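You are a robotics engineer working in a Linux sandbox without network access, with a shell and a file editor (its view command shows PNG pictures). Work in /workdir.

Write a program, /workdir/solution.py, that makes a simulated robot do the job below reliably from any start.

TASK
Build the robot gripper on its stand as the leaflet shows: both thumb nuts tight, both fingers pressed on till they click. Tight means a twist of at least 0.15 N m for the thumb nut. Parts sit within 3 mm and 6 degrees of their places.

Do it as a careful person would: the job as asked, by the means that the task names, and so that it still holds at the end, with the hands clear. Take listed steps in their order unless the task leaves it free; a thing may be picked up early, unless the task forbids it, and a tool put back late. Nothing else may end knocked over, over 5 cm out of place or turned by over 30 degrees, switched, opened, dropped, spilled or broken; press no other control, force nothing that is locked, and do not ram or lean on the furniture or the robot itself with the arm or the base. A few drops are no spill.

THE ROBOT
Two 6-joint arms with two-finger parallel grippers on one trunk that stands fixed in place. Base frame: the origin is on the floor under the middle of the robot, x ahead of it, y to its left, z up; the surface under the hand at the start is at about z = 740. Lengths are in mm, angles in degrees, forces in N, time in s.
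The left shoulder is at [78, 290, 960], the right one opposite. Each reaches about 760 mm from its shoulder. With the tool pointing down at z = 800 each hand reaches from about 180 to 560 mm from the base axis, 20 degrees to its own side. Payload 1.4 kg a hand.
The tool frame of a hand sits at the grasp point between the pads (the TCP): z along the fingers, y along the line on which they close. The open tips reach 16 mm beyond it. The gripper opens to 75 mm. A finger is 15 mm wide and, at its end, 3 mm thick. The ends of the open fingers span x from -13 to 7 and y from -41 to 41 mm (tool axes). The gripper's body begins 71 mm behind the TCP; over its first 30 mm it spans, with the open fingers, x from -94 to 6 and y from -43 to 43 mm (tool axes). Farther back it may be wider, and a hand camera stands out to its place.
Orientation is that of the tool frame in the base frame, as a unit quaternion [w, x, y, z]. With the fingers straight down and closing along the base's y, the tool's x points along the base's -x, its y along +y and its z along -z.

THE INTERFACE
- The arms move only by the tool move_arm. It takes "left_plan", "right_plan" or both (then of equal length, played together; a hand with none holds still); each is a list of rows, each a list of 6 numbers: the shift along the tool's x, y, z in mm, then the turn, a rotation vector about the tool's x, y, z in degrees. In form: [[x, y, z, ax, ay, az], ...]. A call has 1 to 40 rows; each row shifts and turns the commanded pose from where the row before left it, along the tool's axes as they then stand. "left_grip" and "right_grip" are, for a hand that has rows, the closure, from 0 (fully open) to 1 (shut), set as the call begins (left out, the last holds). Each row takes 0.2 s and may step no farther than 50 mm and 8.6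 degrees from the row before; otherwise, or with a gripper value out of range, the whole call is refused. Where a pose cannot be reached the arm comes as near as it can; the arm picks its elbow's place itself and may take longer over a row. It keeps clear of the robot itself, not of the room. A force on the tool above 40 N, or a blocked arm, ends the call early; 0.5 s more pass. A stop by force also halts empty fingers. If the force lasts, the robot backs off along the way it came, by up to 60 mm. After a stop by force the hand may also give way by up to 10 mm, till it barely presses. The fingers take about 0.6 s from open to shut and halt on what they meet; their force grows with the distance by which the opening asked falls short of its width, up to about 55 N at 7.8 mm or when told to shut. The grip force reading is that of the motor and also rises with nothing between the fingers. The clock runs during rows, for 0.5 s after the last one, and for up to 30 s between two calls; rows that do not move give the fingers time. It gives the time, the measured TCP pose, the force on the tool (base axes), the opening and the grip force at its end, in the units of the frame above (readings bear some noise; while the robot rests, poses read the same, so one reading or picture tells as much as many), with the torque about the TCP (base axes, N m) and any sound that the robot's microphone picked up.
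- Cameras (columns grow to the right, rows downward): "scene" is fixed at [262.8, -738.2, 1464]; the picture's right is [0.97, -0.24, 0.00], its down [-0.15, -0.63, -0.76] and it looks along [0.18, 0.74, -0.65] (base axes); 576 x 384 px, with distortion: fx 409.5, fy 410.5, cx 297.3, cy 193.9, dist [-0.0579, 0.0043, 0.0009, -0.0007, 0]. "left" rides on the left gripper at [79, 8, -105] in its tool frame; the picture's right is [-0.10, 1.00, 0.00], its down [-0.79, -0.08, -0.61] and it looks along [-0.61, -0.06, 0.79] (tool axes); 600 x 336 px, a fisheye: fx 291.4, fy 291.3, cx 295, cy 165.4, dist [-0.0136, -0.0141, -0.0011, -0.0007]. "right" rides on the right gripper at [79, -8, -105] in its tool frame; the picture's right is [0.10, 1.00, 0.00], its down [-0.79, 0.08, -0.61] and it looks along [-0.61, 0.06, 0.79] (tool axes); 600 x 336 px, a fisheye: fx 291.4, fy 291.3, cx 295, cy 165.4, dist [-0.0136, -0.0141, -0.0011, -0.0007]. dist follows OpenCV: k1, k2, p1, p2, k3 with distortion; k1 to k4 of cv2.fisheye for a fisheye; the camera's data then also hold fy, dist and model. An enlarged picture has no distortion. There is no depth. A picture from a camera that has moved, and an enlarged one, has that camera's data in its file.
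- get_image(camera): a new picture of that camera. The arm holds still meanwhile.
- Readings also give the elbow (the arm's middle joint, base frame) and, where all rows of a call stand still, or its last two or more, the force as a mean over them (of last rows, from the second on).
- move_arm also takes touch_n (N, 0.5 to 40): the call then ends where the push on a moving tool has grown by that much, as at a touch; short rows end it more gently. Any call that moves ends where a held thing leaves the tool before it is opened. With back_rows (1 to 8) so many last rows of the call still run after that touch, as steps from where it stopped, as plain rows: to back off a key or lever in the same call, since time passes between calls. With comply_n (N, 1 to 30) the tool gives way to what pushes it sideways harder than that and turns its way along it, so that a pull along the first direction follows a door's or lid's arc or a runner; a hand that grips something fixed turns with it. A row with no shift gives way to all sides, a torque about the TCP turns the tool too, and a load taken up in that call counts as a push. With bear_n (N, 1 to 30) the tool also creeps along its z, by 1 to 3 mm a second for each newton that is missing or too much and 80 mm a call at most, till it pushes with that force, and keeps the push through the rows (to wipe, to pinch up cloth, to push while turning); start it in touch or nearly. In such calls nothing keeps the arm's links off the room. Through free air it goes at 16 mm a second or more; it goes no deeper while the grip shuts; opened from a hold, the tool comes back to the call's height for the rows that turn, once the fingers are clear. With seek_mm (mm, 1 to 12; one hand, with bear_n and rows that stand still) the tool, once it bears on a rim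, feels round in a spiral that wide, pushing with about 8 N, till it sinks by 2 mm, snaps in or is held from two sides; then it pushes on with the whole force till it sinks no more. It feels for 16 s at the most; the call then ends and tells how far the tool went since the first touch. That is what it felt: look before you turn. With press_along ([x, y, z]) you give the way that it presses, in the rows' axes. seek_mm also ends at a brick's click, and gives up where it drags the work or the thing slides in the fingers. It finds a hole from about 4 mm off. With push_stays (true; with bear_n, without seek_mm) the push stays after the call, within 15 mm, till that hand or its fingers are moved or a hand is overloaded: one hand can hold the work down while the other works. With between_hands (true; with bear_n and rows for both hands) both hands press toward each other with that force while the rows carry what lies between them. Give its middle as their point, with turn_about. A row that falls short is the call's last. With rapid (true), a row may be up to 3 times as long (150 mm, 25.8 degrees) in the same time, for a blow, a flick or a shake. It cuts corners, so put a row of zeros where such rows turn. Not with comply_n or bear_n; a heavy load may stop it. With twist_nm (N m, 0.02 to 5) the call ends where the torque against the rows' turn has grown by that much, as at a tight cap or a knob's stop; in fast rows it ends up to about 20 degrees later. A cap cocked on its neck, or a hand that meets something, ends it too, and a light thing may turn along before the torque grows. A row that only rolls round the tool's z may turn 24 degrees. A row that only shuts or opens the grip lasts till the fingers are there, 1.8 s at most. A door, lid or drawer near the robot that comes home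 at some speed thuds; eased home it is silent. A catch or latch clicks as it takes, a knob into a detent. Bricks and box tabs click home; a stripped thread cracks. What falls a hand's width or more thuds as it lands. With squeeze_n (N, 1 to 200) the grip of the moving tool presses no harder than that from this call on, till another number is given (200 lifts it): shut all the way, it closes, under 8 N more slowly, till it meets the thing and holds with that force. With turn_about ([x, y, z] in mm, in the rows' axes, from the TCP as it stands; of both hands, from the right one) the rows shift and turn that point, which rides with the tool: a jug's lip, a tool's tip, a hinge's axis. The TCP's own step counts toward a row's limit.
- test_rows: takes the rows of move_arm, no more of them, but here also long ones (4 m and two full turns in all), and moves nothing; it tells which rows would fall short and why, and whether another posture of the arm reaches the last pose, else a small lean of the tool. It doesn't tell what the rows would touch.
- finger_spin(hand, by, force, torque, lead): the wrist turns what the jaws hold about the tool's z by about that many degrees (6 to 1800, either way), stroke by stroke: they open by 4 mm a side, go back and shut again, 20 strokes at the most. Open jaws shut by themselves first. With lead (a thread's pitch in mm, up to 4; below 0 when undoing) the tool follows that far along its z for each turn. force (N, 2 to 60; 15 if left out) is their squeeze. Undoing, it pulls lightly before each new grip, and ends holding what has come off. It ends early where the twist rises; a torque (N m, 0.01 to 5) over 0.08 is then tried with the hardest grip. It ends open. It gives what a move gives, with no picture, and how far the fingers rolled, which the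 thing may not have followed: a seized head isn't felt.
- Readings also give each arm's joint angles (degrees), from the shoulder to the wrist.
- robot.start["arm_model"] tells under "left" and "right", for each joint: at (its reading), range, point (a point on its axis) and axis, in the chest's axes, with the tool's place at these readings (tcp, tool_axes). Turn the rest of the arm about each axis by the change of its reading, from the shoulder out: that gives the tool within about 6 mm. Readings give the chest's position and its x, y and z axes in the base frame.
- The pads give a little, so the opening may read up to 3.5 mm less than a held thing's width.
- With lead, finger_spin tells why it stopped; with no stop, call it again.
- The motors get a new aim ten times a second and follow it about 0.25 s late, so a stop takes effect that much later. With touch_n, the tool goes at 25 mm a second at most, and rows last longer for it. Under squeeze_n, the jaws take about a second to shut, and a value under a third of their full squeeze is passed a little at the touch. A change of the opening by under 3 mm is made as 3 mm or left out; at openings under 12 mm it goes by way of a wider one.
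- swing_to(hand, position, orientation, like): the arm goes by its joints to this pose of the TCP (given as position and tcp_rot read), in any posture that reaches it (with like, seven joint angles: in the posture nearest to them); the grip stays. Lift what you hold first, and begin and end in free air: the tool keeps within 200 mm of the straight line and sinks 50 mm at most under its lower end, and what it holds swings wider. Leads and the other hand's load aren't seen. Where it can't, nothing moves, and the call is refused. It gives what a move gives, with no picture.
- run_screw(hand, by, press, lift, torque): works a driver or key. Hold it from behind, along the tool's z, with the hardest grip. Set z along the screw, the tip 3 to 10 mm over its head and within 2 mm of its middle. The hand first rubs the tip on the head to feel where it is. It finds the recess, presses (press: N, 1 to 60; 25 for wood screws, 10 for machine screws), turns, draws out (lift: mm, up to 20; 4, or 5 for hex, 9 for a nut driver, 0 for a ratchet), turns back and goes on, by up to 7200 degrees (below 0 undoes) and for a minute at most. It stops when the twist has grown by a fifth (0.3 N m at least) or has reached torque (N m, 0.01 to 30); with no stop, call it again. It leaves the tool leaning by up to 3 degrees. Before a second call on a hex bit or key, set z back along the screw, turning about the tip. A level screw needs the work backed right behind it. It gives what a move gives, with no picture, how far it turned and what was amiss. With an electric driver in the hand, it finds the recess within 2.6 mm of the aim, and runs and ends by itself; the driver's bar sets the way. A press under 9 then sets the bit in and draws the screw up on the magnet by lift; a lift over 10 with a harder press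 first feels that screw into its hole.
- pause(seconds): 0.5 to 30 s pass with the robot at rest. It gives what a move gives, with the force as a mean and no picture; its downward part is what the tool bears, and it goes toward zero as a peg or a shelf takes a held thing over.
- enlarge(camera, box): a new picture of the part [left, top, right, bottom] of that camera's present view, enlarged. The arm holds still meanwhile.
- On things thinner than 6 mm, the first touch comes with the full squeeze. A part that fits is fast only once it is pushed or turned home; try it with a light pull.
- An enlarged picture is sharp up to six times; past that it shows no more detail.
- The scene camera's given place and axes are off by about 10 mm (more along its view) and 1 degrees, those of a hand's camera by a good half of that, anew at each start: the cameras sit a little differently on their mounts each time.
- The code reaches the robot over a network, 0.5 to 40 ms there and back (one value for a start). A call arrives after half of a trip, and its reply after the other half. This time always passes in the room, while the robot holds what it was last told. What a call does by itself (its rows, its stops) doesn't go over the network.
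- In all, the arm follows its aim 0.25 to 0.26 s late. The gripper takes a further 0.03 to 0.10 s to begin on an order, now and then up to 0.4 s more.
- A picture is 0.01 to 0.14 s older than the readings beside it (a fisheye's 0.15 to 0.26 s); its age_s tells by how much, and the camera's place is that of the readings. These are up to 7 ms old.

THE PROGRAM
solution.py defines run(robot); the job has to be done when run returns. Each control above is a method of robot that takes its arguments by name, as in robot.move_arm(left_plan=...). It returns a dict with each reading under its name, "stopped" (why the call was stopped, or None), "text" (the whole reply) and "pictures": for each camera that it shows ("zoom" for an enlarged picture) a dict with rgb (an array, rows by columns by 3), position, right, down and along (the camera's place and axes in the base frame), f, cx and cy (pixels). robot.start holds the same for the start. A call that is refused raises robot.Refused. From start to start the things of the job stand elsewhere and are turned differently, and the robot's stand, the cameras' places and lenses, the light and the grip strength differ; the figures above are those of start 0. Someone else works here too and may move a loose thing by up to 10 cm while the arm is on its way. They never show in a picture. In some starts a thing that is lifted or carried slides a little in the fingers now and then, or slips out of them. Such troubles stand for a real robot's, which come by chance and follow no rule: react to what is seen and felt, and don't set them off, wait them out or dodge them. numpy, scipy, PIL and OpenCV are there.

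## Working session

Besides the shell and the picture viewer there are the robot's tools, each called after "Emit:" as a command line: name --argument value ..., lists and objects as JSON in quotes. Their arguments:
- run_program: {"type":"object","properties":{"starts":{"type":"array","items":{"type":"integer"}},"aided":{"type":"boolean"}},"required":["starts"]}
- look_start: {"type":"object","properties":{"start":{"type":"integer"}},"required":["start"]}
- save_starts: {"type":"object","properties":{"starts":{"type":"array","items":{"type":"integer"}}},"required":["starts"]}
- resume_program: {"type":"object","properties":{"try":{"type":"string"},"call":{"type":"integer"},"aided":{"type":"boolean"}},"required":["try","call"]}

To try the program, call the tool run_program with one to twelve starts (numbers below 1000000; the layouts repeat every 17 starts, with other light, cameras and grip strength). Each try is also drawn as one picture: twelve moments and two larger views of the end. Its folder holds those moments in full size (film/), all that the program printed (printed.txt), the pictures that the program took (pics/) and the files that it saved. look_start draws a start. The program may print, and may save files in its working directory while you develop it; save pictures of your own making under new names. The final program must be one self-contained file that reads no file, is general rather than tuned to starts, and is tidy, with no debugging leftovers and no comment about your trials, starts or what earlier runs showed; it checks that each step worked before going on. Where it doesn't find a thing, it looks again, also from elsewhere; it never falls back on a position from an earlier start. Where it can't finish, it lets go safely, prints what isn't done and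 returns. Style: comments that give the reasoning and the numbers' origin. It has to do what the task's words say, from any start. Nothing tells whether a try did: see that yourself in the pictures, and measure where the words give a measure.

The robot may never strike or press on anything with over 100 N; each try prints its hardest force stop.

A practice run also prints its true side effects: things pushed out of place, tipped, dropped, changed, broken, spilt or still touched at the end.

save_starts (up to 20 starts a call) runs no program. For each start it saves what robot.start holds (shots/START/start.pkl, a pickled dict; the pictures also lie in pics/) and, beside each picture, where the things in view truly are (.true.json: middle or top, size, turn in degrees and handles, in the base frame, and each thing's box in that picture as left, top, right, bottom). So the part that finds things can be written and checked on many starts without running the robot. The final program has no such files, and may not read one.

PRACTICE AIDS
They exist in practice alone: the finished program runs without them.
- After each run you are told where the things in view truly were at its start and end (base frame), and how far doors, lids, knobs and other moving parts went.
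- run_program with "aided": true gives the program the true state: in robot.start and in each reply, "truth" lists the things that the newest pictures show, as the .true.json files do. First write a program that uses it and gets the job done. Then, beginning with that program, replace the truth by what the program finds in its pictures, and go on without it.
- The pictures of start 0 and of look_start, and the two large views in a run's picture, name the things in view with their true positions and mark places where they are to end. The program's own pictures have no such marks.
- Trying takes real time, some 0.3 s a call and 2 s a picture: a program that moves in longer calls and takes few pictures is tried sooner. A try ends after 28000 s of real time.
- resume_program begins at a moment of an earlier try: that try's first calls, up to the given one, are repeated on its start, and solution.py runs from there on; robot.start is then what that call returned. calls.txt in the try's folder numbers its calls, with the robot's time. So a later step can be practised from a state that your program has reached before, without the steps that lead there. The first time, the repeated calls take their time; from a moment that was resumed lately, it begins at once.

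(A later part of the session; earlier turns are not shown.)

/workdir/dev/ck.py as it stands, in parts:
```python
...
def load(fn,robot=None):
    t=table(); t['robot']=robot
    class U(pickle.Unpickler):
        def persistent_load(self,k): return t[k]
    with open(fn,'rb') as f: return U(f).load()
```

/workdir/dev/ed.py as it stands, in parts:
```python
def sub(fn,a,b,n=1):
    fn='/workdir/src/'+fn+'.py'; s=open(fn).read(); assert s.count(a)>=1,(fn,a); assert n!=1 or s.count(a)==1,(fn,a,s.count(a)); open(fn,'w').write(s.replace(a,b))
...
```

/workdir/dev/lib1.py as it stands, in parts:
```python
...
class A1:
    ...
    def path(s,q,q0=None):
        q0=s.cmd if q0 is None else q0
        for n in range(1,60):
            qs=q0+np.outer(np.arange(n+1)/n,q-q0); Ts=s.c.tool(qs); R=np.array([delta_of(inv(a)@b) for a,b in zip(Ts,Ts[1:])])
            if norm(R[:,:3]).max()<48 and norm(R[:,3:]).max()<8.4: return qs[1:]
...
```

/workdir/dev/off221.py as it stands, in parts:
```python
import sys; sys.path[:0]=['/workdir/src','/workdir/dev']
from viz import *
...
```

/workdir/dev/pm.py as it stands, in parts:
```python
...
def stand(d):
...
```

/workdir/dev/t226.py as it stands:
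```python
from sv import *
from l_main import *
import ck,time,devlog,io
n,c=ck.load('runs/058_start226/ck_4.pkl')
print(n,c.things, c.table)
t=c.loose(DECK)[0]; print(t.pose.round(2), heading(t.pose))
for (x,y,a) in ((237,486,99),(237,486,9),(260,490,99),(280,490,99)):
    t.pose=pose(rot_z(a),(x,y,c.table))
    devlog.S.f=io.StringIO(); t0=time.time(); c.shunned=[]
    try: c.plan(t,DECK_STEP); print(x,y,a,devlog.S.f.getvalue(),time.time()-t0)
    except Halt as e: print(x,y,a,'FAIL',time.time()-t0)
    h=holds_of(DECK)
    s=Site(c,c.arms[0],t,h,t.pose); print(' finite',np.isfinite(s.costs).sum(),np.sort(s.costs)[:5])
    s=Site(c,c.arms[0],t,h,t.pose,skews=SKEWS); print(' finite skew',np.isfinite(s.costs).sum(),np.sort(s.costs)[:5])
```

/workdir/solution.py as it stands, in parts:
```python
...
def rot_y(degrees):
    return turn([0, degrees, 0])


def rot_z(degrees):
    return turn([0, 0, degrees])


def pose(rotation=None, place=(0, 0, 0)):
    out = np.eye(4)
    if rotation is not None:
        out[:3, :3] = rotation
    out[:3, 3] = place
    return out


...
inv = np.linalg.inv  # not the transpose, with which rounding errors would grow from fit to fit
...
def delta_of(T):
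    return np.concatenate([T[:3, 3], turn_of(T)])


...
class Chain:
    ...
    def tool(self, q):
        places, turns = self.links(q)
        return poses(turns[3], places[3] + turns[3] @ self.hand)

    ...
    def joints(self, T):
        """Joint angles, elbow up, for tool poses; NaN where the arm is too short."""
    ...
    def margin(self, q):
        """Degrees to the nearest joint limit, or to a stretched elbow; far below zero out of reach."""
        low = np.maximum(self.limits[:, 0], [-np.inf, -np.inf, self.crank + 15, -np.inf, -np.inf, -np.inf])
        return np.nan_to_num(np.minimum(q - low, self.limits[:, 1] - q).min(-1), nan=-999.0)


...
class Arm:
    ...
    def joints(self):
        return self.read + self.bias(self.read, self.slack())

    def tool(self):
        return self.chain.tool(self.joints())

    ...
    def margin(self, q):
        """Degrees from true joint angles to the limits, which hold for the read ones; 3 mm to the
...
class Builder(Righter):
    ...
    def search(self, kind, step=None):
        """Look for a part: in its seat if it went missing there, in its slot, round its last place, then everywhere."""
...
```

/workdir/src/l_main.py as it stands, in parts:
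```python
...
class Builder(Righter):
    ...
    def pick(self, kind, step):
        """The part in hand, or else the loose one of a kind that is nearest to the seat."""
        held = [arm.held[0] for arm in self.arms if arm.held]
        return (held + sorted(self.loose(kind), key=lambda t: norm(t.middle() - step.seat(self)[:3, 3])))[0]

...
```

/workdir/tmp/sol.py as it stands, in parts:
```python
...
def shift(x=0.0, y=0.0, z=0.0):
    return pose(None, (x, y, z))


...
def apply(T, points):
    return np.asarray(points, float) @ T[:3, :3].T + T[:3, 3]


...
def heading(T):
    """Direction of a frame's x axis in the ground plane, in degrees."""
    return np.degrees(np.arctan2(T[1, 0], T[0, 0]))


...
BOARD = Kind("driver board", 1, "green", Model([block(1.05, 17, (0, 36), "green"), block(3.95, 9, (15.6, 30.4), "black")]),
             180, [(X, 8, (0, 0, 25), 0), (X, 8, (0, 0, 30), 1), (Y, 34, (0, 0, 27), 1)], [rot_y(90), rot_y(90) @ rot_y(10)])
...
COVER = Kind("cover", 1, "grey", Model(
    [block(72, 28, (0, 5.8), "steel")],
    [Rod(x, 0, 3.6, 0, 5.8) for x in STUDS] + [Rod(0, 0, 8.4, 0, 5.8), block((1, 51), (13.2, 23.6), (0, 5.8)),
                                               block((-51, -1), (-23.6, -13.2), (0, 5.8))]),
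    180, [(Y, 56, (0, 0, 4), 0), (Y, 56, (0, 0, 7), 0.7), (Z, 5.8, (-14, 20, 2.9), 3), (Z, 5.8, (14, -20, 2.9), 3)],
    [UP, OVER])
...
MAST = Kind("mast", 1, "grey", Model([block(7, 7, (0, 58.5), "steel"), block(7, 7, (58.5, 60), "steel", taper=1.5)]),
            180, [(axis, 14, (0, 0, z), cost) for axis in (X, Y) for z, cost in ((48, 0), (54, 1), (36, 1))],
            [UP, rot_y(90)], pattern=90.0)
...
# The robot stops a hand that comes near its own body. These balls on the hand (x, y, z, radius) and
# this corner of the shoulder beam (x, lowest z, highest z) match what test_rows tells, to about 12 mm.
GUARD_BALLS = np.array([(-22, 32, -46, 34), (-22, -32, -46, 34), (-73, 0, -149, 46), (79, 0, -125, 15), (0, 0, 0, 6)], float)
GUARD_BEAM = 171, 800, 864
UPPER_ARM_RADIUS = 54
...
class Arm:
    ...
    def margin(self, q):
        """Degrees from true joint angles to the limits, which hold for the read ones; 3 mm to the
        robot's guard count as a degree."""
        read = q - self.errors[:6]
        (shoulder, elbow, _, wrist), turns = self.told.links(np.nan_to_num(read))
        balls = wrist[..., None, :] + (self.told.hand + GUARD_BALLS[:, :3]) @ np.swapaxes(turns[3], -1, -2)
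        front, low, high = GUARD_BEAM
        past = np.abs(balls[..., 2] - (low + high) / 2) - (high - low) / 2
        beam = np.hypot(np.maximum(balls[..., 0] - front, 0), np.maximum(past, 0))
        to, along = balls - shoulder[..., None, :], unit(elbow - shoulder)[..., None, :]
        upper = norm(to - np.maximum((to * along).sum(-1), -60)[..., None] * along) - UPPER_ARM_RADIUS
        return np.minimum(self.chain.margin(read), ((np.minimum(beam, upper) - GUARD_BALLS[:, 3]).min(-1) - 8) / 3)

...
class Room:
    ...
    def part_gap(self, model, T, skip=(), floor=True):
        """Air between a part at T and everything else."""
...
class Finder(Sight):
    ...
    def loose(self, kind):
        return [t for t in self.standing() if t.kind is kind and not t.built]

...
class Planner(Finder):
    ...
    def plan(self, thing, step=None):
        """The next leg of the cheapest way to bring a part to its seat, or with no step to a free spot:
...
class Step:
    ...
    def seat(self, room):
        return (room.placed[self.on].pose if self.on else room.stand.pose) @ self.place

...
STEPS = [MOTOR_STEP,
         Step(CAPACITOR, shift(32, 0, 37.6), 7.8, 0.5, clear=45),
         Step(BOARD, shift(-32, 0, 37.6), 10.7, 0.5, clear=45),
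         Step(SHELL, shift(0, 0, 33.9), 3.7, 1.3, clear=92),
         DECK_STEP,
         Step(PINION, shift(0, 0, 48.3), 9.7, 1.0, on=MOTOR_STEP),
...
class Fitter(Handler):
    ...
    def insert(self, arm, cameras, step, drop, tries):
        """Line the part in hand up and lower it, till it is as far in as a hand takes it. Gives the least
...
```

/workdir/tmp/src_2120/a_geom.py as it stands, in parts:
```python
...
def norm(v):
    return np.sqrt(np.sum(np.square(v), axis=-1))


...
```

```bash
cd /workdir && cat src/h_find.py
```

```text
from g_look import *


# ----------------------------------------------------------------------------------------------
# Finding the parts: blobs that nothing known accounts for are tried against the kit's shapes.
# ----------------------------------------------------------------------------------------------

EASEL_MODEL = Model([EASEL])
# Right shapes score about 0.45 to 0.9 and wrong ones up to 0.55: a middling score needs a second view.
LIKELY, SURE = 0.36, 0.62


def disc(radius):
    return cv2.getStructuringElement(cv2.MORPH_ELLIPSE, (2 * int(radius) + 1,) * 2)


def silhouette(picture, solids, grow=0):
    """The pixels that (model, pose in the camera) pairs cover, grown by so many pixels."""
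    mask = np.zeros(picture.rgb.shape[:2], np.uint8)
    for model, T in solids:
        for piece in model.pieces:
            seen = apply(T, piece.corners)
            if seen[:, 2].max() > 20:
                seen[:, 2] = np.maximum(seen[:, 2], 20)
                cv2.fillConvexPoly(mask, cv2.convexHull(picture.pixels(seen).round().astype(np.int32)), 1)
    return cv2.dilate(mask, disc(grow)) > 0


def settle(picture, model, W, hiders, spread, reaches=(9, 5, 3)):
    """Fit a model that stands near W (base frame); spread is about its middle, in base axes."""
    middle, back = apply(W, model.middle), inv(picture.pose)
    moved = lambda v: about(middle, v) @ W
    result = fit([(picture, model, hiders)], lambda v: [back @ moved(v)], spread, reaches=reaches)
    return moved(result.values), result


def likeness(picture, model, T, hiders):
    """The share of a model's visible pixels that have the tint they should, and the share that is visible."""
    corners = picture.pixels(apply(T, model.corners))
    pixels = np.stack(np.meshgrid(*np.linspace(corners.min(0), corners.max(0), 26).T), -1).reshape(-1, 2)
    back = inv(T)
    depth, piece = model.hit(back[:3, 3], picture.rays(pixels) @ back[:3, :3].T)
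    pixels, depth, piece = pixels[piece >= 0], depth[piece >= 0], piece[piece >= 0]
    seen = picture.holds(pixels)
    for other, where in hiders:
        back = inv(where)
        seen &= other.hit(back[:3, 3], picture.rays(pixels) @ back[:3, :3].T)[0] > depth
    if not seen.any():
        return 0.0, 0.0
    right = [max(picture.tints[model.pieces[k].tint][v, u], 0.7 * picture.tints["glare"][v, u])
             for (u, v), k in zip(pixels[seen].astype(int), piece[seen])]
    return float(np.mean(right)), float(seen.mean())


def judge(picture, model, T, hiders, result):
    """For a fitted pose: its evidence, by which it compares with other poses of the same part, and its
    likelihood. A fifth of the edge points meet an edge by chance."""
    tinted = likeness(picture, model, T, hiders)[0]
    return result.counts[0] * (result.share - 0.2) * tinted, result.share * tinted


class Finder(Sight):
    def __init__(self, robot):
        super().__init__(robot)
        self.easel = None
        self.front = 0.0  # up to this y in the stand's frame there is surely table

    def inland(self, points):
        """How far points lie behind the table's near edge, at the least."""
        return apply(inv(self.stand.pose), points)[:, 1] - self.front

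    def within_reach(self, place):
        """Whether a place lies on the open table, and near enough for a stretched arm."""
        return (abs(place[1]) < 660 and min(norm((place - arm.chain.foot)[:2]) for arm in self.arms) < 740
                and min(wall.depth(place[None])[0] for wall in self.walls) > 0)

    def missing(self):
        return [kind for kind in KINDS if sum(t.kind is kind for t in self.things) < kind.count]

    def loose(self, kind):
        return [t for t in self.standing() if t.kind is kind and not t.built]

    def hiders(self, picture, skip=()):
        """All that is known to stand in a picture, the hands' loads included."""
        back = inv(picture.pose)
        solids = [picture.hand] + [(t.model, back @ t.pose) for t in self.standing(skip)]
        solids += [(a.held[0].model, back @ a.tool() @ a.held[1]) for a in self.arms if a.held and a.held[0] not in skip]
        solids += [(hand_model(round(a.width, 1)), back @ a.tool()) for a in self.arms if a is not picture.arm]
        cone = np.arctan(norm(picture.size / 2 + np.abs(picture.centre - picture.size / 2)) / picture.f)
        middles = [(apply(T, model.middle), model.radius) for model, T in solids]
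        return [solid for solid, (m, r) in zip(solids, middles)
                if norm(m) < r or np.arccos(m[2] / norm(m)) - np.arcsin(r / norm(m)) < cone]

    # The leaflet -----------------------------------------------------------------------------

    def set_easel(self, T, spare=0.0):
        """Keep clear of the easel, of spare mm to both its sides, and of the room's wall behind it."""
        wide = EASEL.corners + np.sign(EASEL.corners) * [spare, 0, 0]
        self.walls[1:] = [Hull(apply(T, wide)), Hull(apply(T, block(900, (200, 700), (0, 600)).corners))]

    def find_easel(self, pictures):
        """The card has a white margin; beside it and before it lies the darker table."""
        across, up = np.linspace(-205, 205, 30), np.linspace(8, 110, 8)
        inside = np.vstack([np.c_[across, np.full(30, 2.0), np.full(30, 6.5)]]
                           + [np.c_[np.full(8, x), up / 2, 3 + up * 0.866] for x in (-206, 206)])
        outside = np.vstack([inside[:30] * [1, 0, 0] - [0, 5, 0], inside[30:] * [216 / 206, 1, 1]])
        grid = np.stack(np.meshgrid(np.arange(-120, 121, 5), np.arange(110, 260, 4), np.arange(-9, 9.1, 1.2)), -1).reshape(-1, 3)
        places = self.stand.pose @ poses(spin(2, grid[:, 2]), grid * [1, 1, 0])
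        score = np.zeros(len(grid))
        for picture in pictures:
            T = inv(picture.pose) @ places
            white = np.where(silhouette(picture, self.hiders(picture), 4), 0, picture.tints["white"] - 0.5)
            for points, sign in ((inside, 1), (outside, -1)):
                seen = np.swapaxes(T[:, :3, :3] @ points.T + T[:, :3, 3:], 1, 2)
                score += sign * sample(white.astype(np.float32), picture.pixels(seen)).sum(1)
        if score.max() < 12:
            return False
        self.easel = places[score.argmax()]
        self.set_easel(self.easel, 5)
        return True

    # Loose things ----------------------------------------------------------------------------

    def table_in(self, picture):
        """The pixels that show the table top: the hull of its grey, less the easel."""
        cells = np.stack(np.meshgrid(*(np.arange(0, n, 4) for n in picture.size)), -1)
        u, v, _ = np.moveaxis(apply(inv(self.stand.pose), on_plane(picture, cells, self.table)), -1, 0)
        grey = picture.tints["table"][::4, ::4] & (np.abs(u) < 700) & (v > -330) & (v < 420)
        grey = cv2.erode(grey.astype(np.uint8), disc(2))
        mask = np.zeros(picture.rgb.shape[:2], np.uint8)
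        if grey.any():
            hand = silhouette(picture, [picture.hand])[::4, ::4] & (cv2.dilate(grey, disc(40)) > 0)
            cv2.fillConvexPoly(mask, cv2.convexHull(cells[(grey > 0) | hand].astype(np.int32)), 1)
        if self.easel is not None:
            mask[silhouette(picture, [(EASEL_MODEL, inv(picture.pose) @ self.easel)], 8)] = 0
        return cv2.erode(mask, disc(4)) > 0

    def blobs(self, picture, key, area):
        """Patches of a key tint, or of edges, that no known thing covers: (mask, middle) each, big ones first."""
        scale = picture.f / norm(on_plane(picture, picture.centre, self.table) - picture.pose[:3, 3])  # pixels a mm
        if key == "grey":
            dx, dy = picture.slopes
            mask = cv2.blur((dx * dx + dy * dy).sum(-1), (3, 3)) > 4.5 ** 2
        else:
            mask = cv2.morphologyEx(picture.tints[key].astype(np.uint8), cv2.MORPH_OPEN, disc(2)) > 0
        mask &= area & ~silhouette(picture, self.hiders(picture), 3.5 * scale)
        mask = cv2.morphologyEx(mask.astype(np.uint8), cv2.MORPH_CLOSE, disc(4 * scale))
        _, labels, boxes, _ = cv2.connectedComponentsWithStats(mask)
        return [(labels == k, boxes[k, :2] + boxes[k, 2:4] / 2, boxes[k, 2:4]) for k in 1 + np.argsort(-boxes[1:, 4])
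                if boxes[k, 4] > 90 * scale ** 2 and boxes[k, 2:4].min() > 7 * scale]

    def lay(self, picture, model, W, pixel):
        """A pose over the table's origin, moved along the table until the model's middle lies at a pixel."""
        middle = apply(W, model.middle)
        return shift(*(on_plane(picture, pixel, self.table + middle[2]) - middle)) @ W

    def match(self, picture, blob, kind, rests, hiders):
        """The best (score, likelihood, pose) of a kind for a blob, over its rests and headings."""
        mask, middle, size = blob
        model, back = kind.model, inv(picture.pose)
        radius = picture.f * model.radius / norm(on_plane(picture, middle, self.table) - picture.pose[:3, 3])
        if size.max() < (1.0 if kind.key == "grey" else 0.6) * radius:
            return 0.0, 0.0, None
        reach = min(0.35 * radius + 0.5 * abs(norm(size) - 2 * radius) + 6, 90)
        coarse = 3 if radius < 70 else 5
        slid = []
        for rest in rests:
            period = 360.0 if abs(rest[2, 2]) < 0.99 else kind.pattern if kind.period or kind.pattern < 360 else 1.0
            for angle in np.linspace(0, period, int(np.radians(period) * radius / (2.6 * coarse)) + 1, endpoint=False):
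                W = pose(rot_z(angle)) @ rest
                T = back @ self.lay(picture, model, W, middle)
                change, score = best_shift(picture, [(model, T)], reach, coarse=coarse)
                slid.append((score, rest, self.lay(picture, model, W, picture.pixels(apply(change @ T, model.middle)))))
        best = 0.0, 0.0, None
        for _, rest, W in sorted(slid, key=lambda s: -s[0])[:4]:
            W, result = settle(picture, model, W, hiders, [4, 4, 1.2, 0.6, 0.6, 6])
            tinted, visible = likeness(picture, model, back @ W, hiders)
            covered = (mask & silhouette(picture, [(model, back @ W)], 3 + 0.04 * radius)).sum() / mask.sum()
            likely = result.share * tinted * min(1.0, visible / 0.75) * min(1.0, covered / 0.8)
            if likely * (1 + covered) > best[0]:
                level = pose(rot_z(heading(W @ inv(rest)))) @ rest
                pixel = picture.pixels(apply(back @ W, model.middle))
                best = likely * (1 + covered), likely, self.lay(picture, model, level, pixel)
        return best

    def recheck(self, picture, thing):
        """How well a picture bears out a thing within 6 mm of its known place, and its pose by that
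        picture; None if the picture doesn't show that place well."""
        hiders, T = self.hiders(picture, [thing]), inv(picture.pose) @ thing.pose
        if not picture.holds(picture.pixels(apply(T, thing.model.corners)), 10).all():
            return None
        if likeness(picture, thing.model, T, hiders)[1] < 0.8:
            return None
        middle = apply(T, thing.model.middle)
        change, _ = best_shift(picture, [(thing.model, T)], 6 * picture.f / middle[2], hiders)
        slid = on_plane(picture, picture.pixels(apply(change, middle)), thing.middle()[2]) - thing.middle()
        W, result = settle(picture, thing.model, shift(*slid) @ thing.pose, hiders, [3, 3, 0.8, 0.4, 0.4, 4])
        return result.share * likeness(picture, thing.model, inv(picture.pose) @ W, hiders)[0], W

    def slots(self):
        """The kinds that are laid out in the holder, with their poses there."""
        return [(kind, t.pose @ T) for t in self.things if t.model is HOLDER for kind, _, T in HELD_UP]

    def in_slot(self, thing):
        return any(thing.kind is kind and norm((thing.pose - W)[:3, 3]) < 8 for kind, W in self.slots())

    def weed_out(self, picture):
        """Check the known things against a picture. What was in doubt, or is not where it was, comes off the map
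        and has to be found anew; gives those. The holder's wood is plainer to see than what stands in it."""
        doubted = []
        for thing in self.standing([self.stand]):
            seen = not thing.built and thing.model is not REST and self.recheck(picture, thing)
            if seen and not self.in_slot(thing) and (seen[0] < 0.22 or thing.likely < SURE and thing.model is not HOLDER):
                doubted += [t for t in self.things if t is thing or (thing.model is HOLDER and self.in_slot(t))
                            or (t.model is REST and norm(t.middle() - thing.middle()) < 25)]
            elif seen and seen[0] > LIKELY and thing.likely < SURE:
                thing.likely = 1 - (1 - thing.likely) * (1 - seen[0])
        self.things = [t for t in self.things if t not in doubted]
        LOG('review', doubted)  # dev
        return doubted

    def review(self, picture, wanted):
        """Bring the map up to date with a picture. Gives the places of the blobs that are left unexplained.
        wanted: kinds with the ways they may lie, or None for whatever is missing, any way up."""
        doubted = self.weed_out(picture)
        for kind, W in self.slots():
            if not any(t.kind is kind and (t.built or t.likely >= SURE or self.in_slot(t)) for t in self.things):
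                seen = self.recheck(picture, Thing(kind, W))
                LOG('  slot', kind.name, seen and seen[0])  # dev
                if seen and seen[0] > LIKELY:
                    self.enter(kind, W, max(seen[0], SURE), doubted)
        if not wanted:
            known = [t.model for t in self.things]
            wanted = [(kind, rests) for kind, rests in ANY_WAY
                      if all(known.count(model) < (member.count if member else 1) for member, model, _ in kind.members)]
        area, left = self.table_in(picture), []
        rim = ~cv2.erode((area & ~silhouette(picture, [picture.hand])).astype(np.uint8), disc(8), borderValue=0).astype(bool)
        for key in ("orange", "brass", "blue", "wood", "black", "green", "grey"):
            for blob in self.blobs(picture, key, area)[:8]:
                hiders = self.hiders(picture)
                if silhouette(picture, hiders)[blob[0]].mean() > 0.5:
                    continue
                found = [self.match(picture, blob, kind, rests, hiders) + (kind,) for kind, rests in wanted if kind.key == key]
                _, likely, W, kind = max(found, key=lambda f: f[0], default=(0, 0, None, None))
                LOG('  blob', key, on_plane(picture, blob[1], 750)[:2].round(), [(f[3].name, round(f[1], 2)) for f in found if f[1] > 0.2])  # dev
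                if likely > LIKELY and self.within_reach(W[:3, 3]):
                    # A blob that runs out of view may be a corner of something bigger.
                    self.enter(kind, W, likely * (0.85 if rim[blob[0]].any() else 1), doubted)
                elif not rim[blob[0]].any():
                    left.append(on_plane(picture, blob[1], self.table + 10))
        return left

    def enter(self, kind, W, likely, doubted):
        """Note a find, unless it overlaps something more likely. One too many of a kind puts the others in doubt."""
        for member, model, offset in kind.members:
            new = Thing(member, W @ offset, model, likely)
            for old in doubted:
                if old.model is model and norm(old.middle() - new.middle()) < 12:
                    new.likely = 1 - (1 - likely) * (1 - old.likely)
            clashes = [t for t in self.standing() if norm(t.middle() - new.middle()) < t.model.radius + model.radius
                       and (t.model is model or not any({t.model, model} <= s for s in (HOLDER_SET, REST_SET)))
                       and least_depth(bulk_of(t.model).depth, model, inv(t.pose) @ new.pose) < -2]
            if all(t.likely < new.likely for t in clashes):
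                self.things = [t for t in self.things if t not in clashes]
                alike = [t for t in self.standing() if t.model is model and not t.built]
                if sum(t.model is model for t in self.things) >= (member.count if member else 1):
                    for thing in alike if new.likely >= SURE else ():
                        thing.likely = min(thing.likely, 0.5)
                    new.likely = min(new.likely, 0.6)
                self.things.append(new)

    def scan(self, place, wanted, radius=150, turn_taken=0):
        """Look at a place on the table with the arm that has the easier way there, or on odd turns
        with the other one; gives what review() does."""
        arms = sorted((a for a in self.arms if not a.held), key=lambda a: norm(place - a.chain.foot))
        if turn_taken % 2 and norm(place - arms[-1].chain.foot) < 650:
            arms.reverse()
        distance = (330, 420) if radius > 100 else (220, 340)
        for arm in arms:
            picture = self.look_at(arm, place, radius, distance, (35, 60) if turn_taken else (45, 80))
            if picture:
                return self.review(picture, wanted)
        return []

    def survey(self, places, wanted, needed=KINDS):
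        """Look over places until nothing that is needed is missing, and again at all that is in doubt."""
        places, odd, looks = list(places), [], []
        looked = lambda place: sum(norm(place - p) < 35 for p in looks)
        for _ in range(90):
            lacking = any(kind in needed for kind in self.missing())
            doubts = [t.middle() for t in self.standing() if t.likely < SURE and t.kind and looked(t.middle()) < 3]
            odd = [p for p in odd if looked(p) < 2 and all(norm(t.middle() - p) > 0.8 * t.model.radius for t in self.things)]
            if lacking and places:
                odd += self.scan(places.pop(0), wanted)
            elif doubts or (lacking and odd):
                place = min(doubts or odd, key=lambda p: min(norm(p - a.tool()[:3, 3]) for a in self.arms))
                odd += self.scan(place, wanted, 100, looked(place))
                looks.append(place)
            else:
                break
        for kind in KINDS:
            alike = sorted((t for t in self.things if t.kind is kind), key=lambda t: -t.likely - t.built)
            self.things = [t for t in self.things if t not in alike[kind.count:]]
        for thing in self.things:
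            thing.likely = max(thing.likely, SURE)
        return not any(kind in needed for kind in self.missing())

    def tiles(self, offset=0.0):
        """Places about 190 mm apart that cover the table but for the leaflet, in the order of a sweep by each arm."""
        sweep = [(280, 100), (280, 310), (280, 520), (460, 520), (640, 500), (640, 300), (460, 310), (460, 100), (640, 95)]
        places = [np.array([x + offset, side * (y - offset), self.table]) for side in (1, -1) for x, y in sweep]
        return [p for p in places if self.walls[1].depth(p + [0, 0, 5]) > -20]

    def find_all(self):
        """Find the stand, the arms' errors, the leaflet's easel and the whole kit."""
        self.find_stand()
        self.set_easel(self.stand.pose @ shift(15, 135, 0), 90)  # wherever it may stand
        self.calibrate()
        for _ in range(3):
            corners = [apply(self.stand.pose, [u, 190, 20]) for u in (-210, 210)]
            pictures = [self.look_at(arm, p, 170, (340, 450), (30, 55)) for arm, p in zip(self.arms, corners)]
            if self.find_easel([p for p in pictures if p]):
                break
        if not self.survey(self.tiles(), LAID_OUT):
            self.survey(self.tiles(70), None)
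        # The table's edge runs along the stand, and the whole kit is laid out behind it.
        self.front += min(self.inland(apply(t.pose, t.model.corners)).min() for t in self.things)
```

```bash
cd /workdir && cat > dev/guard2.py <<'EOF'
import sys; sys.path[:0]=['/workdir/src','/workdir/dev']
from l_main import *
def run(robot):
    c=Builder(robot); arm=c.arms[0]
    now=arm.told.tool(arm.read)
    for y in (0,150,290,380,430,486,540,600):
        for name,R,z in (('close x, cam out',rot_z(90)@rot_y(180),760),('close x, cam in',rot_z(-90)@rot_y(180),760),('close y',rot_y(180),760),('lean30',rot_z(90)@rot_y(210),760)):
            Ts=[now,pose(R,(330,y,900))]+[pose(R,(x,y,z)) for x in range(300,129,-5)]
            qs=arm.told.joints(np.array(Ts[2:]))
            m=arm.margin(qs+arm.errors[:6]); lim=arm.chain.margin(qs)
            mine=[x for x,k in zip(range(300,129,-5),m) if k<-8/3][:1]; l=[x for x,k in zip(range(300,129,-5),lim) if k<0][:1]
            rows=[delta_of(inv(a)@b).tolist() for a,b in zip(Ts,Ts[1:])]
            try: r=robot.test_rows(left_plan=rows); print(y,name,'model',mine,'limit',l,r['text'][:260].replace('\n',' '))
            except robot.Refused as e: print(y,name,'refused',e)
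EOF
cp dev/guard2.py solution.py
```

```text
(no output)
```

Emit:
run_program --starts '[0]'

```text
start 0: the program ran to its end; ended at 1 s after 32 calls; force stops 0; side effects: none; picture: runs/059_start0/film.png
truly, at the start (base frame, mm): gear motor middle [417.0, 171.0, 769.0], turned 158.0 degrees; driver board middle [565.0, 219.0, 764.0], turned -102.0 degrees; capacitor middle [284.0, 62.0, 755.0], turned 88.0 degrees; gripper shell middle [556.0, 348.0, 763.0], turned -17.0 degrees; guide deck middle [418.0, 301.0, 748.0], turned -78.0 degrees; brass pinion middle [418.0, -31.0, 750.0], turned -167.0 degrees; slotted cover middle [624.0, -335.0, 761.0], turned -89.0 degrees; toothed rack middle [631.0, 443.0, 757.0], turned -6.0 degrees; finger pad middle [425.0, -357.0, 753.0], turned 33.0 degrees; toothed rack middle [429.0, 489.0, 757.0], turned 157.0 degrees; finger pad middle [348.0, -51.0, 753.0], turned -125.0 degrees; camera mast middle [554.0, 169.0, 776.0], turned -102.0 degrees; wrist camera middle [491.0, -240.0, 752.0], turned -38.0 degrees; thumb nut middle [552.0, -122.0, 749.0], turned -80.0 degrees; gripper finger middle [426.0, 48.0, 748.0], turned -168.0 degrees; thumb nut middle [421.0, -221.0, 749.0], turned -147.0 degrees
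truly, at the end (base frame, mm): gear motor middle [417.0, 171.0, 769.0], turned 158.0 degrees; driver board middle [565.0, 219.0, 764.0], turned -102.0 degrees; capacitor middle [284.0, 62.0, 755.0], turned 88.0 degrees; gripper shell middle [556.0, 348.0, 763.0], turned -17.0 degrees; guide deck middle [418.0, 301.0, 748.0], turned -78.0 degrees; brass pinion middle [418.0, -31.0, 750.0], turned -167.0 degrees; slotted cover middle [624.0, -335.0, 761.0], turned -89.0 degrees; toothed rack middle [631.0, 443.0, 757.0], turned -6.0 degrees; finger pad middle [425.0, -357.0, 753.0], turned 33.0 degrees; toothed rack middle [429.0, 489.0, 757.0], turned 157.0 degrees; finger pad middle [348.0, -51.0, 753.0], turned -125.0 degrees; camera mast middle [554.0, 169.0, 776.0], turned -102.0 degrees; wrist camera middle [491.0, -240.0, 752.0], turned -38.0 degrees; thumb nut middle [552.0, -122.0, 749.0], turned -80.0 degrees; gripper finger middle [426.0, 48.0, 748.0], turned -168.0 degrees; thumb nut middle [421.0, -221.0, 749.0], turned -147.0 degrees
limit [220] left hand would fall short: row 18, 19, 20, 21, 22, 23, 24, 25, 26, 27, 28, 29, 30, 31, 32, 33, 34, 35, 36 (row 18: the arm would meet the robot's body; short by 7.0 mm and 0.0 degrees; no clear posture reaches the last pose from here)
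430 close y model [180] limit [] left hand would fall short: row 29, 30, 31, 32, 33, 34, 35, 36 (row 29: the arm would meet the robot's body; short by 7.0 mm and 0.0 degrees; no clear posture reaches the last pose from here)
430 lean30 model [235] limit [] every row is in reach
486 close x, cam out model [235] limit [] every row is in reach
486 close x, cam in model [295] limit [300] left hand would fall short: row 2, 3, 4, 5, 6, 7, 8, 9, 10, 11, 12, 13, 14, 15, 16, 17, 18, 19, 20, 21, 22, 23, 24, 25, 26, 27, 28, 29, 30, 31, 32, 33, 34, 35, 36 (row 2: joint 6 at its end (1 is at the shoulder); short by 95.0 mm and 0.0 degrees; no clear pos
486 close y model [180] limit [] left hand would fall short: row 29, 30, 31, 32, 33, 34, 35, 36 (row 29: the arm would meet the robot's body; short by 6.0 mm and 0.0 degrees; no clear posture reaches the last pose from here; it does with the tool turned by [-15.0, 0.0, 0.0] degrees about the 
486 lean30 model [235] limit [] every row is in reach
540 close x, cam out model [235] limit [] every row is in reach
540 close x, cam in model [300] limit [300] left hand would fall short: row 1, 2, 3, 4, 5, 6, 7, 8, 9, 10, 11, 12, 13, 14, 15, 16, 17, 18, 19, 20, 21, 22, 23, 24, 25, 26, 27, 28, 29, 30, 31, 32, 33, 34, 35, 36 (row 1: joint 6 at its end (1 is at the shoulder); short by 22.0 mm and 5.0 degrees; no clear 
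540 close y model [180] limit [] every row is in reach
540 lean30 model [235] limit [] left hand would fall short: row 1 (row 1: joint 4 at its end (1 is at the shoulder); short by 44.0 mm and 10.0 degrees; another posture of the arm reaches the last pose)
600 close x, cam out model [235] limit [] every row is in reach
600 close x, cam in model [300] limit [300] left hand would fall short: row 1, 2, 3, 4, 5, 6, 7, 8, 9, 10, 11, 12, 13, 14, 15, 16, 17, 18, 19, 20, 21, 22, 23, 24, 25, 26, 27, 28, 29, 30, 31, 32, 33, 34, 35, 36 (row 1: joint 6 at its end (1 is at the shoulder); short by 49.0 mm and 9.0 degrees; no clear 
600 close y model [180] limit [] every row is in reach
600 lean30 model [235] limit [] left hand would fall short: row 1, 2 (row 1: joint 4 at its end (1 is at the shoulder); short by 118.0 mm and 23.0 degrees; another posture of the arm reaches the last pose)
```

```bash
cd /workdir && cp tmp/sol_057.py solution.py; python - <<'EOF'
import re
for l in open('runs/059_start0/printed.txt'):
    m=re.search(r"\(row (\d+): ([^;]*);",l)
    head=l.split(' left hand')[0].split(' every')[0]
    print(head, '->', (300-5*(int(m.group(1))-2), m.group(2)[:30]) if m else 'free')
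EOF
```

```text
0 close x, cam out model [300] limit [300] -> (305, 'joint 6 at its end (1 is at th')
0 close x, cam in model [235] limit [] -> (305, 'the arm would meet the other a')
0 close y model [180] limit [] -> (305, 'the arm would meet the other a')
0 lean30 model [300] limit [300] -> (305, 'joint 6 at its end (1 is at th')
150 close x, cam out model [235] limit [255] -> (250, 'joint 6 at its end (1 is at th')
150 close x, cam in model [235] limit [] -> (225, "the arm would meet the robot's")
150 close y model [180] limit [] -> (165, "the arm would meet the robot's")
150 lean30 model [235] limit [170] -> (220, "the arm would meet the robot's")
290 close x, cam out model [235] limit [145] -> (220, "the arm would meet the robot's")
290 close x, cam in model [235] limit [135] -> (220, "the arm would meet the robot's")
290 close y model [210] limit [] -> (200, "the arm would meet the robot's")
290 lean30 model [235] limit [] -> (220, "the arm would meet the robot's")
380 close x, cam out model [235] limit [] -> (220, "the arm would meet the robot's")
380 close x, cam in model [235] limit [145] -> (220, "the arm would meet the robot's")
380 close y model [180] limit [] -> (185, "the arm would meet the robot's")
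380 lean30 model [235] limit [] -> (220, "the arm would meet the robot's")
430 close x, cam out model [235] limit [] -> (220, "the arm would meet the robot's")
430 close x, cam in model [235] limit [220] -> (220, "the arm would meet the robot's")
430 close y model [180] limit [] -> (165, "the arm would meet the robot's")
430 lean30 model [235] limit [] -> free
486 close x, cam out model [235] limit [] -> free
486 close x, cam in model [295] limit [300] -> (300, 'joint 6 at its end (1 is at th')
486 close y model [180] limit [] -> (165, "the arm would meet the robot's")
486 lean30 model [235] limit [] -> free
540 close x, cam out model [235] limit [] -> free
540 close x, cam in model [300] limit [300] -> (305, 'joint 6 at its end (1 is at th')
540 close y model [180] limit [] -> free
540 lean30 model [235] limit [] -> (305, 'joint 4 at its end (1 is at th')
600 close x, cam out model [235] limit [] -> free
600 close x, cam in model [300] limit [300] -> (305, 'joint 6 at its end (1 is at th')
600 close y model [180] limit [] -> free
600 lean30 model [235] limit [] -> (305, 'joint 4 at its end (1 is at th')
```

```bash
cd /workdir && cat > tmp/e1.py <<'EOF'
import sys; sys.path.insert(0,'/workdir/dev')
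from ed import *
sub('e_arm','''# this corner of the shoulder beam (x, lowest z, highest z) match what test_rows tells, to about 12 mm.''','''# this corner of the shoulder beam (x, y to either side, lowest z, highest z) match what test_rows tells, to about 12 mm.''')
sub('e_arm','GUARD_BEAM = 171, 800, 864','GUARD_BEAM = 171, 445, 800, 864')
sub('e_arm','''        front, low, high = GUARD_BEAM
        past = np.abs(balls[..., 2] - (low + high) / 2) - (high - low) / 2
        beam = np.hypot(np.maximum(balls[..., 0] - front, 0), np.maximum(past, 0))
''','''        front, end, low, high = GUARD_BEAM
        beam = norm(balls - np.clip(balls, [-np.inf, -end, low], [front, end, high]))
''')
EOF
python tmp/e1.py; python dev/t226.py; ls -d runs/0[345]*_start*/ck_found.pkl | sed 's/.*runs\///; s/\/ck.*//' | awk -F_start '{print $2%17, $0}' | sort -n | awk '{a[$1]=a[$1]" "$2} END{for(k in a) print k,a[k]}' | sort -n; grep -n "def norm" -A4 src/a_geom.py
```

```text
250 [fix@[453, 57, 799]/1.00, finger@[373, -26, 747]/0.72, motor@[466, 58, 808]/0.75, finger pad@[351, -205, 753]/0.65, finger@[376, 227, 747]/0.69, capacitor@[466, 26, 794]/0.80, deck@[329, 498, 748]/0.65, driver board@[466, 89, 797]/0.62, mast@[582, 163, 775]/0.79, fix@[570, 186, 749]/0.93, thumb nut@[417, 244, 749]/0.98, camera@[534, -173, 753]/0.62, thumb nut@[495, -67, 749]/0.85, finger pad@[705, -256, 753]/0.84, shell@[465, 56, 799]/0.62, cover@[434, -212, 761]/0.94, fix@[434, -212, 749]/0.94, pinion@[245, 325, 750]/0.80, rack@[255, 260, 757]/0.86, rack@[312, 39, 757]/0.81] 739.7352668996489
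[[ -0.16  -0.99   0.   328.98]
 [  0.99  -0.16   0.   498.49]
 [  0.     0.     1.   739.74]
 [  0.     0.     0.     1.  ]] 98.97867709287513
237 486 99    0    0.0 plan deck@[237, 486, 748]/0.65 4.27 [[l [237. 486.] 56 10 2.01] [l seat 56 10 2.26]]
 0.47437620162963867
 finite 10 [2.01 2.01 2.15 2.15 2.52]
 finite skew 14 [1.85 1.85 2.01 2.01 2.06]
237 486 9    0    0.0 plan deck@[237, 486, 748]/0.65 3.56 [[l [237. 486.] 56 10 1.30] [l seat 56 10 2.26]]
 0.047286272048950195
 finite 12 [1.29 1.29 1.3  1.3  2.07]
 finite skew 14 [1.18 1.18 1.21 1.21 1.71]
260 490 99    0    0.0 plan deck@[260, 490, 748]/0.65 2.94 [[l [260. 490.] 56 0 0.79] [l seat 56 0 2.15]]
 0.06897521018981934
 finite 20 [0.75 0.75 0.79 0.79 1.37]
 finite skew 24 [0.58 0.58 0.64 0.64 1.15]
280 490 99    0    0.0 plan deck@[280, 490, 748]/0.65 2.20 [[l [280. 490.] 56 0 0.05] [l seat 56 0 2.15]]
 0.0933523178100586
 finite 20 [0.05 0.05 0.38 0.38 0.58]
 finite skew 24 [0.03 0.03 0.1  0.1  0.3 ]
0  044_start102 050_start119 051_start136 052_start119 053_start0 054_start170 058_start221
1  042_start103 050_start120 054_start171
2  045_start104 051_start121
3  045_start105 051_start122 054_start173
4  042_start106 050_start123 052_start123 054_start174
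5  042_start107 050_start124 052_start124 058_start226
6  045_start108 051_start125 053_start6
7  044_start109 050_start126 051_start143 052_start126 054_start177
8  042_start110 051_start127 052_start127 054_start178
9  045_start111 051_start128 054_start179
10  045_start112 051_start129 052_start129 054_start180
11  044_start113 051_start130 054_start181
12  050_start114 052_start131
13  044_start115 051_start132 054_start183
14  050_start116 052_start133 053_start14
15  044_start117 054_start185
16  050_start118 054_start186
76:def norm(v):
77-    return np.sqrt(np.sum(np.square(v), axis=-1))
78-
79-
80-def unit(v):
```

```bash
cd /workdir && cat > dev/movetest.py <<'EOF'
from sv import *
from l_main import *
import ck,time,devlog,io
rng=np.random.default_rng(int(sys.argv[1]))
for d in '054_start170 054_start171 051_start121 054_start173 054_start174 058_start226 051_start125 054_start177 054_start178 054_start179 054_start180 054_start181 052_start131 054_start183 052_start133 054_start185 054_start186'.split():
    try: n,c=ck.load('runs/%s/ck_0.pkl'%d)
    except Exception as e: print(d,'x',e); continue
    c.shunned=[]; c.fresh_grip=False; tot=0; t0=time.time()
    for step in STEPS:
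        if not c.loose(step.kind): print(d,'lacks',step.kind.name); break
        t=c.pick(step.kind,step); W0=t.pose
        for k in range(0 if step.kind in (BOARD,MAST,COVER) else 6):
            a=rng.uniform(0,360); t.pose=shift(*(rot_z(a)@X)*rng.uniform(60,100))@W0
            cs=apply(t.pose,t.model.corners)
            if cs[:,0].min()<185 or np.abs(cs[:,1]).max()>600 or c.part_gap(t.model,t.pose,[t],floor=False)<8: continue
            devlog.S.f=io.StringIO(); tot+=1
            try:
                c.plan(t,step); l=devlog.S.f.getvalue(); cost=float(l.split('/')[1].split()[1])
                if cost>30: print(d,'dear',l[17:-1],flush=True)
            except Halt: print(d,'FAIL',t,round(heading(t.pose)),'stand',c.stand.pose[:2,3].round(),'gap',round(c.part_gap(t.model,t.pose,[t],floor=False)),flush=True)
        t.pose=step.seat(c); t.built=True; c.placed[step]=t
    print(d,'total',tot,round(time.time()-t0),flush=True)
EOF
OMP_NUM_THREADS=1 nohup python dev/movetest.py 1 > tmp/move1.txt 2>&1 &
cat src/b_fit.py
```

```text
from a_geom import *
from functools import cached_property


# ----------------------------------------------------------------------------------------------
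# Pictures, and the fitting of models to their edges.
# ----------------------------------------------------------------------------------------------

# Brightness, strength of colour and hue (degrees) against the table's grey: the ranges that take in
# about nine tenths of the pixels of each material, in light and in shade.
ANY = (-999, 999)
TINTS = {"orange": (ANY, (0.5, 9), (-20, 12)), "brass": (ANY, (0.6, 9), (12, 30)), "wood": (ANY, (0.3, 1.7), (4, 24)),
         "green": (ANY, (0.3, 9), (28, 140)), "blue": (ANY, (0.4, 9), (155, 205)), "navy": (ANY, (0.4, 9), (155, 205)),
         "black": ((-9, -0.7), (0, 0.9), ANY), "steel": ((-1.6, 9), (0, 0.5), ANY), "slate": ((-1.8, 0), (0, 0.25), ANY),
         "cream": ((-1, 9), (0, 0.35), ANY), "bright": ((-1.2, 9), (0, 0.35), ANY), "white": ((0.25, 9), (0, 0.35), ANY),
         "glare": ((0.4, 9), ANY, ANY), "table": ((-0.75, 0.22), (0, 0.2), ANY)}


class Picture:
    """An enlarged picture, which is a plain pinhole view. Its frame: x right, y down, z along."""

    def __init__(self, data):
        self.rgb = np.asarray(data["rgb"])
        self.f, self.centre = float(data["f"]), np.array([data["cx"], data["cy"]], float)
        self.size = np.array(self.rgb.shape[1::-1])
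        self.told = camera_pose(data)
        self.grey = None  # the bare table's colour, as this camera shows it

    def pixels(self, points):
        return self.f * points[..., :2] / np.maximum(points[..., 2:], 1.0) + self.centre

    def rays(self, pixels):
        flat = (np.asarray(pixels, float) - self.centre) / self.f
        return np.concatenate([flat, np.ones(flat.shape[:-1] + (1,))], -1)

    def holds(self, pixels, margin=3):
        return ((pixels >= margin) & (pixels < self.size - 1 - margin)).all(-1)

    @cached_property
    def slopes(self):
        """Colour gradients, in units of the picture's grain. A logarithm evens out light and shade."""
        image = self.rgb.astype(np.float32)
        image = cv2.GaussianBlur(np.log(image + 0.35 * image.mean() + 4), (0, 0), 0.9)
        dx, dy = cv2.Scharr(image, -1, 1, 0) / 32, cv2.Scharr(image, -1, 0, 1) / 32
        grain = max(float(np.median(np.sqrt((dx * dx + dy * dy).sum(-1)))), 0.004)
        return dx / grain, dy / grain

    @cached_property
    def logs(self):
        """Logarithms of brightness, of red over blue, and of green over both."""
        logs = np.log(cv2.GaussianBlur(self.rgb.astype(np.float32), (0, 0), 1.0) + 6)
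        return logs @ np.array([[1, 1, 1], [3, 0, -3], [-1.5, 3, -1.5]], np.float32).T / 3

    @cached_property
    def tints(self):
        """For each tint, the pixels that could have it."""
        light, red, green = np.moveaxis(self.logs - self.grey.astype(np.float32), -1, 0)
        values = light, np.hypot(red, green), (np.degrees(np.arctan2(green, red)) + 90) % 360 - 90
        return {name: np.all([(v >= low) & (v <= high) for v, (low, high) in zip(values, ranges)], 0)
                for name, ranges in TINTS.items()}


def camera_pose(data):
    axes = np.array([data["right"], data["down"], data["along"]], float).T
    return pose(Rotation.from_matrix(axes).as_matrix(), data["position"])


def sample(image, pixels):
    pixels = pixels.astype(np.float32)
    return cv2.remap(image, pixels[..., 0], pixels[..., 1], cv2.INTER_LINEAR, borderMode=cv2.BORDER_CONSTANT)


def visible_edges(picture, model, T, others=(), spacing=5.0):
    """A model's edge points that the picture shows, about spacing pixels apart, with their normals
    in the picture. T is the model's pose in the camera; others are (model, pose) that may hide it."""
    eye = inv(T)[:3, 3]
    points, along = model.lines(eye)
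    seen = apply(T, points)
    pixels = picture.pixels(seen)
    tangent = picture.pixels(seen + EDGE_STEP * along @ T[:3, :3].T) - pixels
    length = norm(tangent)
    marks = np.floor(np.cumsum(np.minimum(length, spacing)) / spacing + 1e-6)
    keep = np.flatnonzero((np.diff(marks, prepend=0) > 0) & picture.holds(pixels) & (seen[:, 2] > 20))
    reach = 1 - 0.4 / norm(seen[keep])
    clear = model.hit(eye, points[keep] - eye)[0] > reach
    for other, where in others:
        back = inv(where)
        clear &= other.hit(back[:3, 3], seen[keep] @ back[:3, :3].T)[0] > reach
    keep = keep[clear]
    return points[keep], unit(tangent[keep])[:, ::-1] * [1, -1]


def edge_profiles(picture, pixels, normals, reach):
    """Edge strength across each model edge, from -reach to reach pixels."""
    steps = np.arange(-reach - 1, reach + 2)
    tangents = normals[:, ::-1] * [-1, 1]
    line = pixels[:, None] + steps[:, None] * normals[:, None]
    dx, dy = (sum(sample(g, line + s * tangents[:, None]) for s in (-1.7, 0, 1.7)) / 3 for g in picture.slopes)
    nx, ny = (normals[:, i, None, None].astype(np.float32) for i in (0, 1))
    across, slant = norm(dx * nx + dy * ny), norm(dx * ny - dy * nx)
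    return across, slant


def edge_marks(picture, pixels, normals, reach):
    """Candidate edges across each model edge: offsets in pixels, and a belief from 0 to 1."""
    across, slant = edge_profiles(picture, pixels, normals, reach)
    before, here, after = across[:, :-2], across[:, 1:-1], across[:, 2:]
    peak = (here > before) & (here >= after)
    offset = np.arange(-reach, reach + 1) + 0.5 * (after - before) / np.maximum(2 * here - before - after, 1e-6) * peak
    strength = np.maximum(here - 2.2 * slant[:, 1:-1] - 1.0, 0)
    belief = peak * strength / (strength + 3.0)
    best = np.argsort(-belief, 1)[:, :6]
    return np.take_along_axis(offset, best, 1), np.take_along_axis(belief, best, 1)


class Fit:
    """What fit() found: parameters, their covariance, and per term the count of visible edge points
    and the share of them that lie on an edge of the picture."""

    def __init__(self, values, covariance, counts, shares):
        self.values, self.covariance, self.counts, self.shares = values, covariance, counts, shares
        self.share = float(np.dot(counts, shares) / max(1, sum(counts)))


def fit(terms, places, spread, reaches=(14, 7, 3), spacing=5.0):
    """Fit parameters so that model edges fall on picture edges.

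    terms: (picture, model, what may hide it) each; places(values) gives each term's pose in its
    camera. spread: how far each parameter is expected to lie from zero. Each edge point is drawn to
    all picture edges within its reach by a weight that narrows step by step, so that a wrong
    neighbour does not hold it."""
    spread = np.asarray(spread, float)
    values, prior = np.zeros(len(spread)), np.diag(spread ** -2.0)
    edges, moved = None, 0.0
    for reach in reaches:
        now = places(values)
        if edges is None or moved > 5:
            edges, moved = [visible_edges(*term[:2], T, term[2], spacing) for term, T in zip(terms, now)], 0.0
        counts = [len(points) for points, _ in edges]
        if not any(counts):
            return Fit(values, np.diag(spread ** 2), counts, [0.0] * len(terms))
        nudged = np.array([places(values + 1e-3 * e) for e in np.eye(len(values))])
        rows, marks = [], []
        for k, ((picture, _, _), (points, normals)) in enumerate(zip(terms, edges)):
            if len(points):
                pixels = picture.pixels(apply(now[k], points))
                others = picture.pixels(np.swapaxes(nudged[:, k, :3, :3] @ points.T + nudged[:, k, :3, 3:], 1, 2))
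                rows.append(((others - pixels) * normals).sum(-1).T / 1e-3)
                marks.append(edge_marks(picture, pixels, normals, reach))
        rows, (offsets, beliefs) = np.vstack(rows), (np.vstack(v) for v in zip(*marks))
        step = np.zeros(len(values))
        for width in np.repeat(np.geomspace(reach / 2, max(0.7, reach / 6), 4), 3):
            weight = beliefs * np.exp(-0.5 * ((offsets - (rows @ step)[:, None]) / width) ** 2)
            total = weight.sum(1)
            aim = (weight * offsets).sum(1) / np.maximum(total, 1e-9)
            # Neighbouring points err alike, so each counts as a tenth of a measurement.
            trust = 0.1 * total / (total + 0.15) / width ** 2
            information = rows.T @ (rows * trust[:, None]) + prior
            step = np.linalg.solve(information, rows.T @ (trust * aim) - prior @ values)
        values, moved = values + step, moved + np.abs(rows @ step).max()
    on_edge = np.minimum(1.5 * (beliefs * np.exp(-0.5 * ((offsets - (rows @ step)[:, None]) / 1.2) ** 2)).max(1), 1)
    shares = [float(s.mean()) if len(s) else 0.0 for s in np.split(on_edge, np.cumsum(counts)[:-1])]
    return Fit(values, np.linalg.inv(information), counts, shares)


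def shift_scores(picture, solids, reach, others, coarse):
    """Slide the edges of (model, pose in the camera) pairs over the picture, by up to reach pixels in
    steps of coarse. Gives the edge points, and a map of how many of them meet an edge at each shift."""
    edges = [visible_edges(picture, model, T, [s for s in (*solids, *others) if s[1] is not T], 7.0) for model, T in solids]
    points = np.vstack([apply(T, points) for (points, _), (_, T) in zip(edges, solids)])
    normals = np.vstack([normals for _, normals in edges])
    maps = direction_maps(picture, coarse)
    r = int(reach / coarse) + 1
    padded = np.pad(maps, ((0, 0), (r, r), (r, r)))
    cells = np.minimum((picture.pixels(points) / coarse).astype(int), np.array(maps.shape[:0:-1]) - 1)
    total = np.zeros((2 * r + 1, 2 * r + 1), np.float32)
    for (u, v), b in zip(cells, direction_bins(normals, len(maps))):
        total += padded[b, v:v + 2 * r + 1, u:u + 2 * r + 1]
    return points, total


def best_shift(picture, solids, reach, others=(), coarse=3):
    """The turn about the camera that brings some solids to their best match, and that match from 0 to 1."""
    points, total = shift_scores(picture, solids, reach, others, coarse)
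    if len(points) < 8:
        return np.eye(4), 0.0
    cell = np.array(np.unravel_index(total.argmax(), total.shape)[::-1]) - len(total) // 2
    middle = points.mean(0)
    a, b = unit(middle), unit(picture.rays(picture.pixels(middle) + coarse * cell))
    return pose(turn(np.degrees(np.cross(a, b)))), float(total.max() / len(points))


def best_place(views, solids, reach, coarse=4):
    """The shift in space, up to reach mm each way, at which some solids (base frame) match best in all
    views, and that match. views: (picture, what may hide the solids in it) each."""
    steps = np.linspace(-reach, reach, 37)
    grid = np.stack(np.meshgrid(steps, steps, steps), -1).reshape(len(steps), -1, 3)
    score = -0.03 * norm(grid) / reach
    for picture, others in views:
        back = inv(picture.pose)
        far = norm(apply(back, solids[0][1][:3, 3]))
        points, total = shift_scores(picture, [(m, back @ W) for m, W in solids], 1.5 * reach * picture.f / far, others, coarse)
        if len(points):
            cells = (picture.pixels(points.mean(0) + grid @ picture.pose[:3, :3]) - picture.pixels(points.mean(0))) / coarse
            score += sample(total, cells + len(total) // 2) / (len(points) + 30) / len(views)
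    return grid.reshape(-1, 3)[score.argmax()], float(score.max())


def best_slide(picture, model, T, slides, others, coarse=6):
    """Of some shifts in the camera's frame, the one at which most of a model's edge points meet an edge,
    and how many do beyond chance. Unlike a shift of the picture, this holds for a big thing close by."""
    points, normals = visible_edges(picture, model, T, others, 9.0)
    maps = direction_maps(picture, coarse)
    pixels = picture.pixels(apply(T, points) + slides[:, None])
    u, v = np.moveaxis(np.clip(pixels / coarse, 0, np.array(maps.shape[:0:-1]) - 1).astype(int), -1, 0)
    scores = ((maps[direction_bins(normals, len(maps)), v, u] - 0.15) * picture.holds(pixels)).sum(1)
    return slides[scores.argmax()], float(scores.max())


def direction_bins(normals, count):
    return np.round(np.arctan2(normals[:, 1], normals[:, 0]) / np.pi * count).astype(int) % count


def direction_maps(picture, coarse, count=12):
    """For each of count directions, a shrunk map of where the picture has edges that face that way."""
    cache = picture.__dict__.setdefault("_maps", {})
    if coarse not in cache:
        dx, dy = picture.slopes
        xx, yy, xy = (cv2.blur((a * b).sum(-1), (3, 3)) for a, b in ((dx, dx), (dy, dy), (dx, dy)))
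        strength = np.maximum(np.sqrt(np.hypot(xx - yy, 2 * xy)) - 2.0, 0)
        strength /= strength + 3.0
        angle = np.arctan2(2 * xy, xx - yy) / 2
        maps = []
        for k in range(count):
            one = strength * np.maximum(np.cos(2 * (angle - k * np.pi / count)), 0) ** 6
            one = cv2.dilate(one, np.ones((coarse, coarse), np.uint8))[coarse // 2::coarse, coarse // 2::coarse]
            maps.append(cv2.GaussianBlur(one, (0, 0), 0.6))
        cache[coarse] = np.array(maps)
    return cache[coarse]
```

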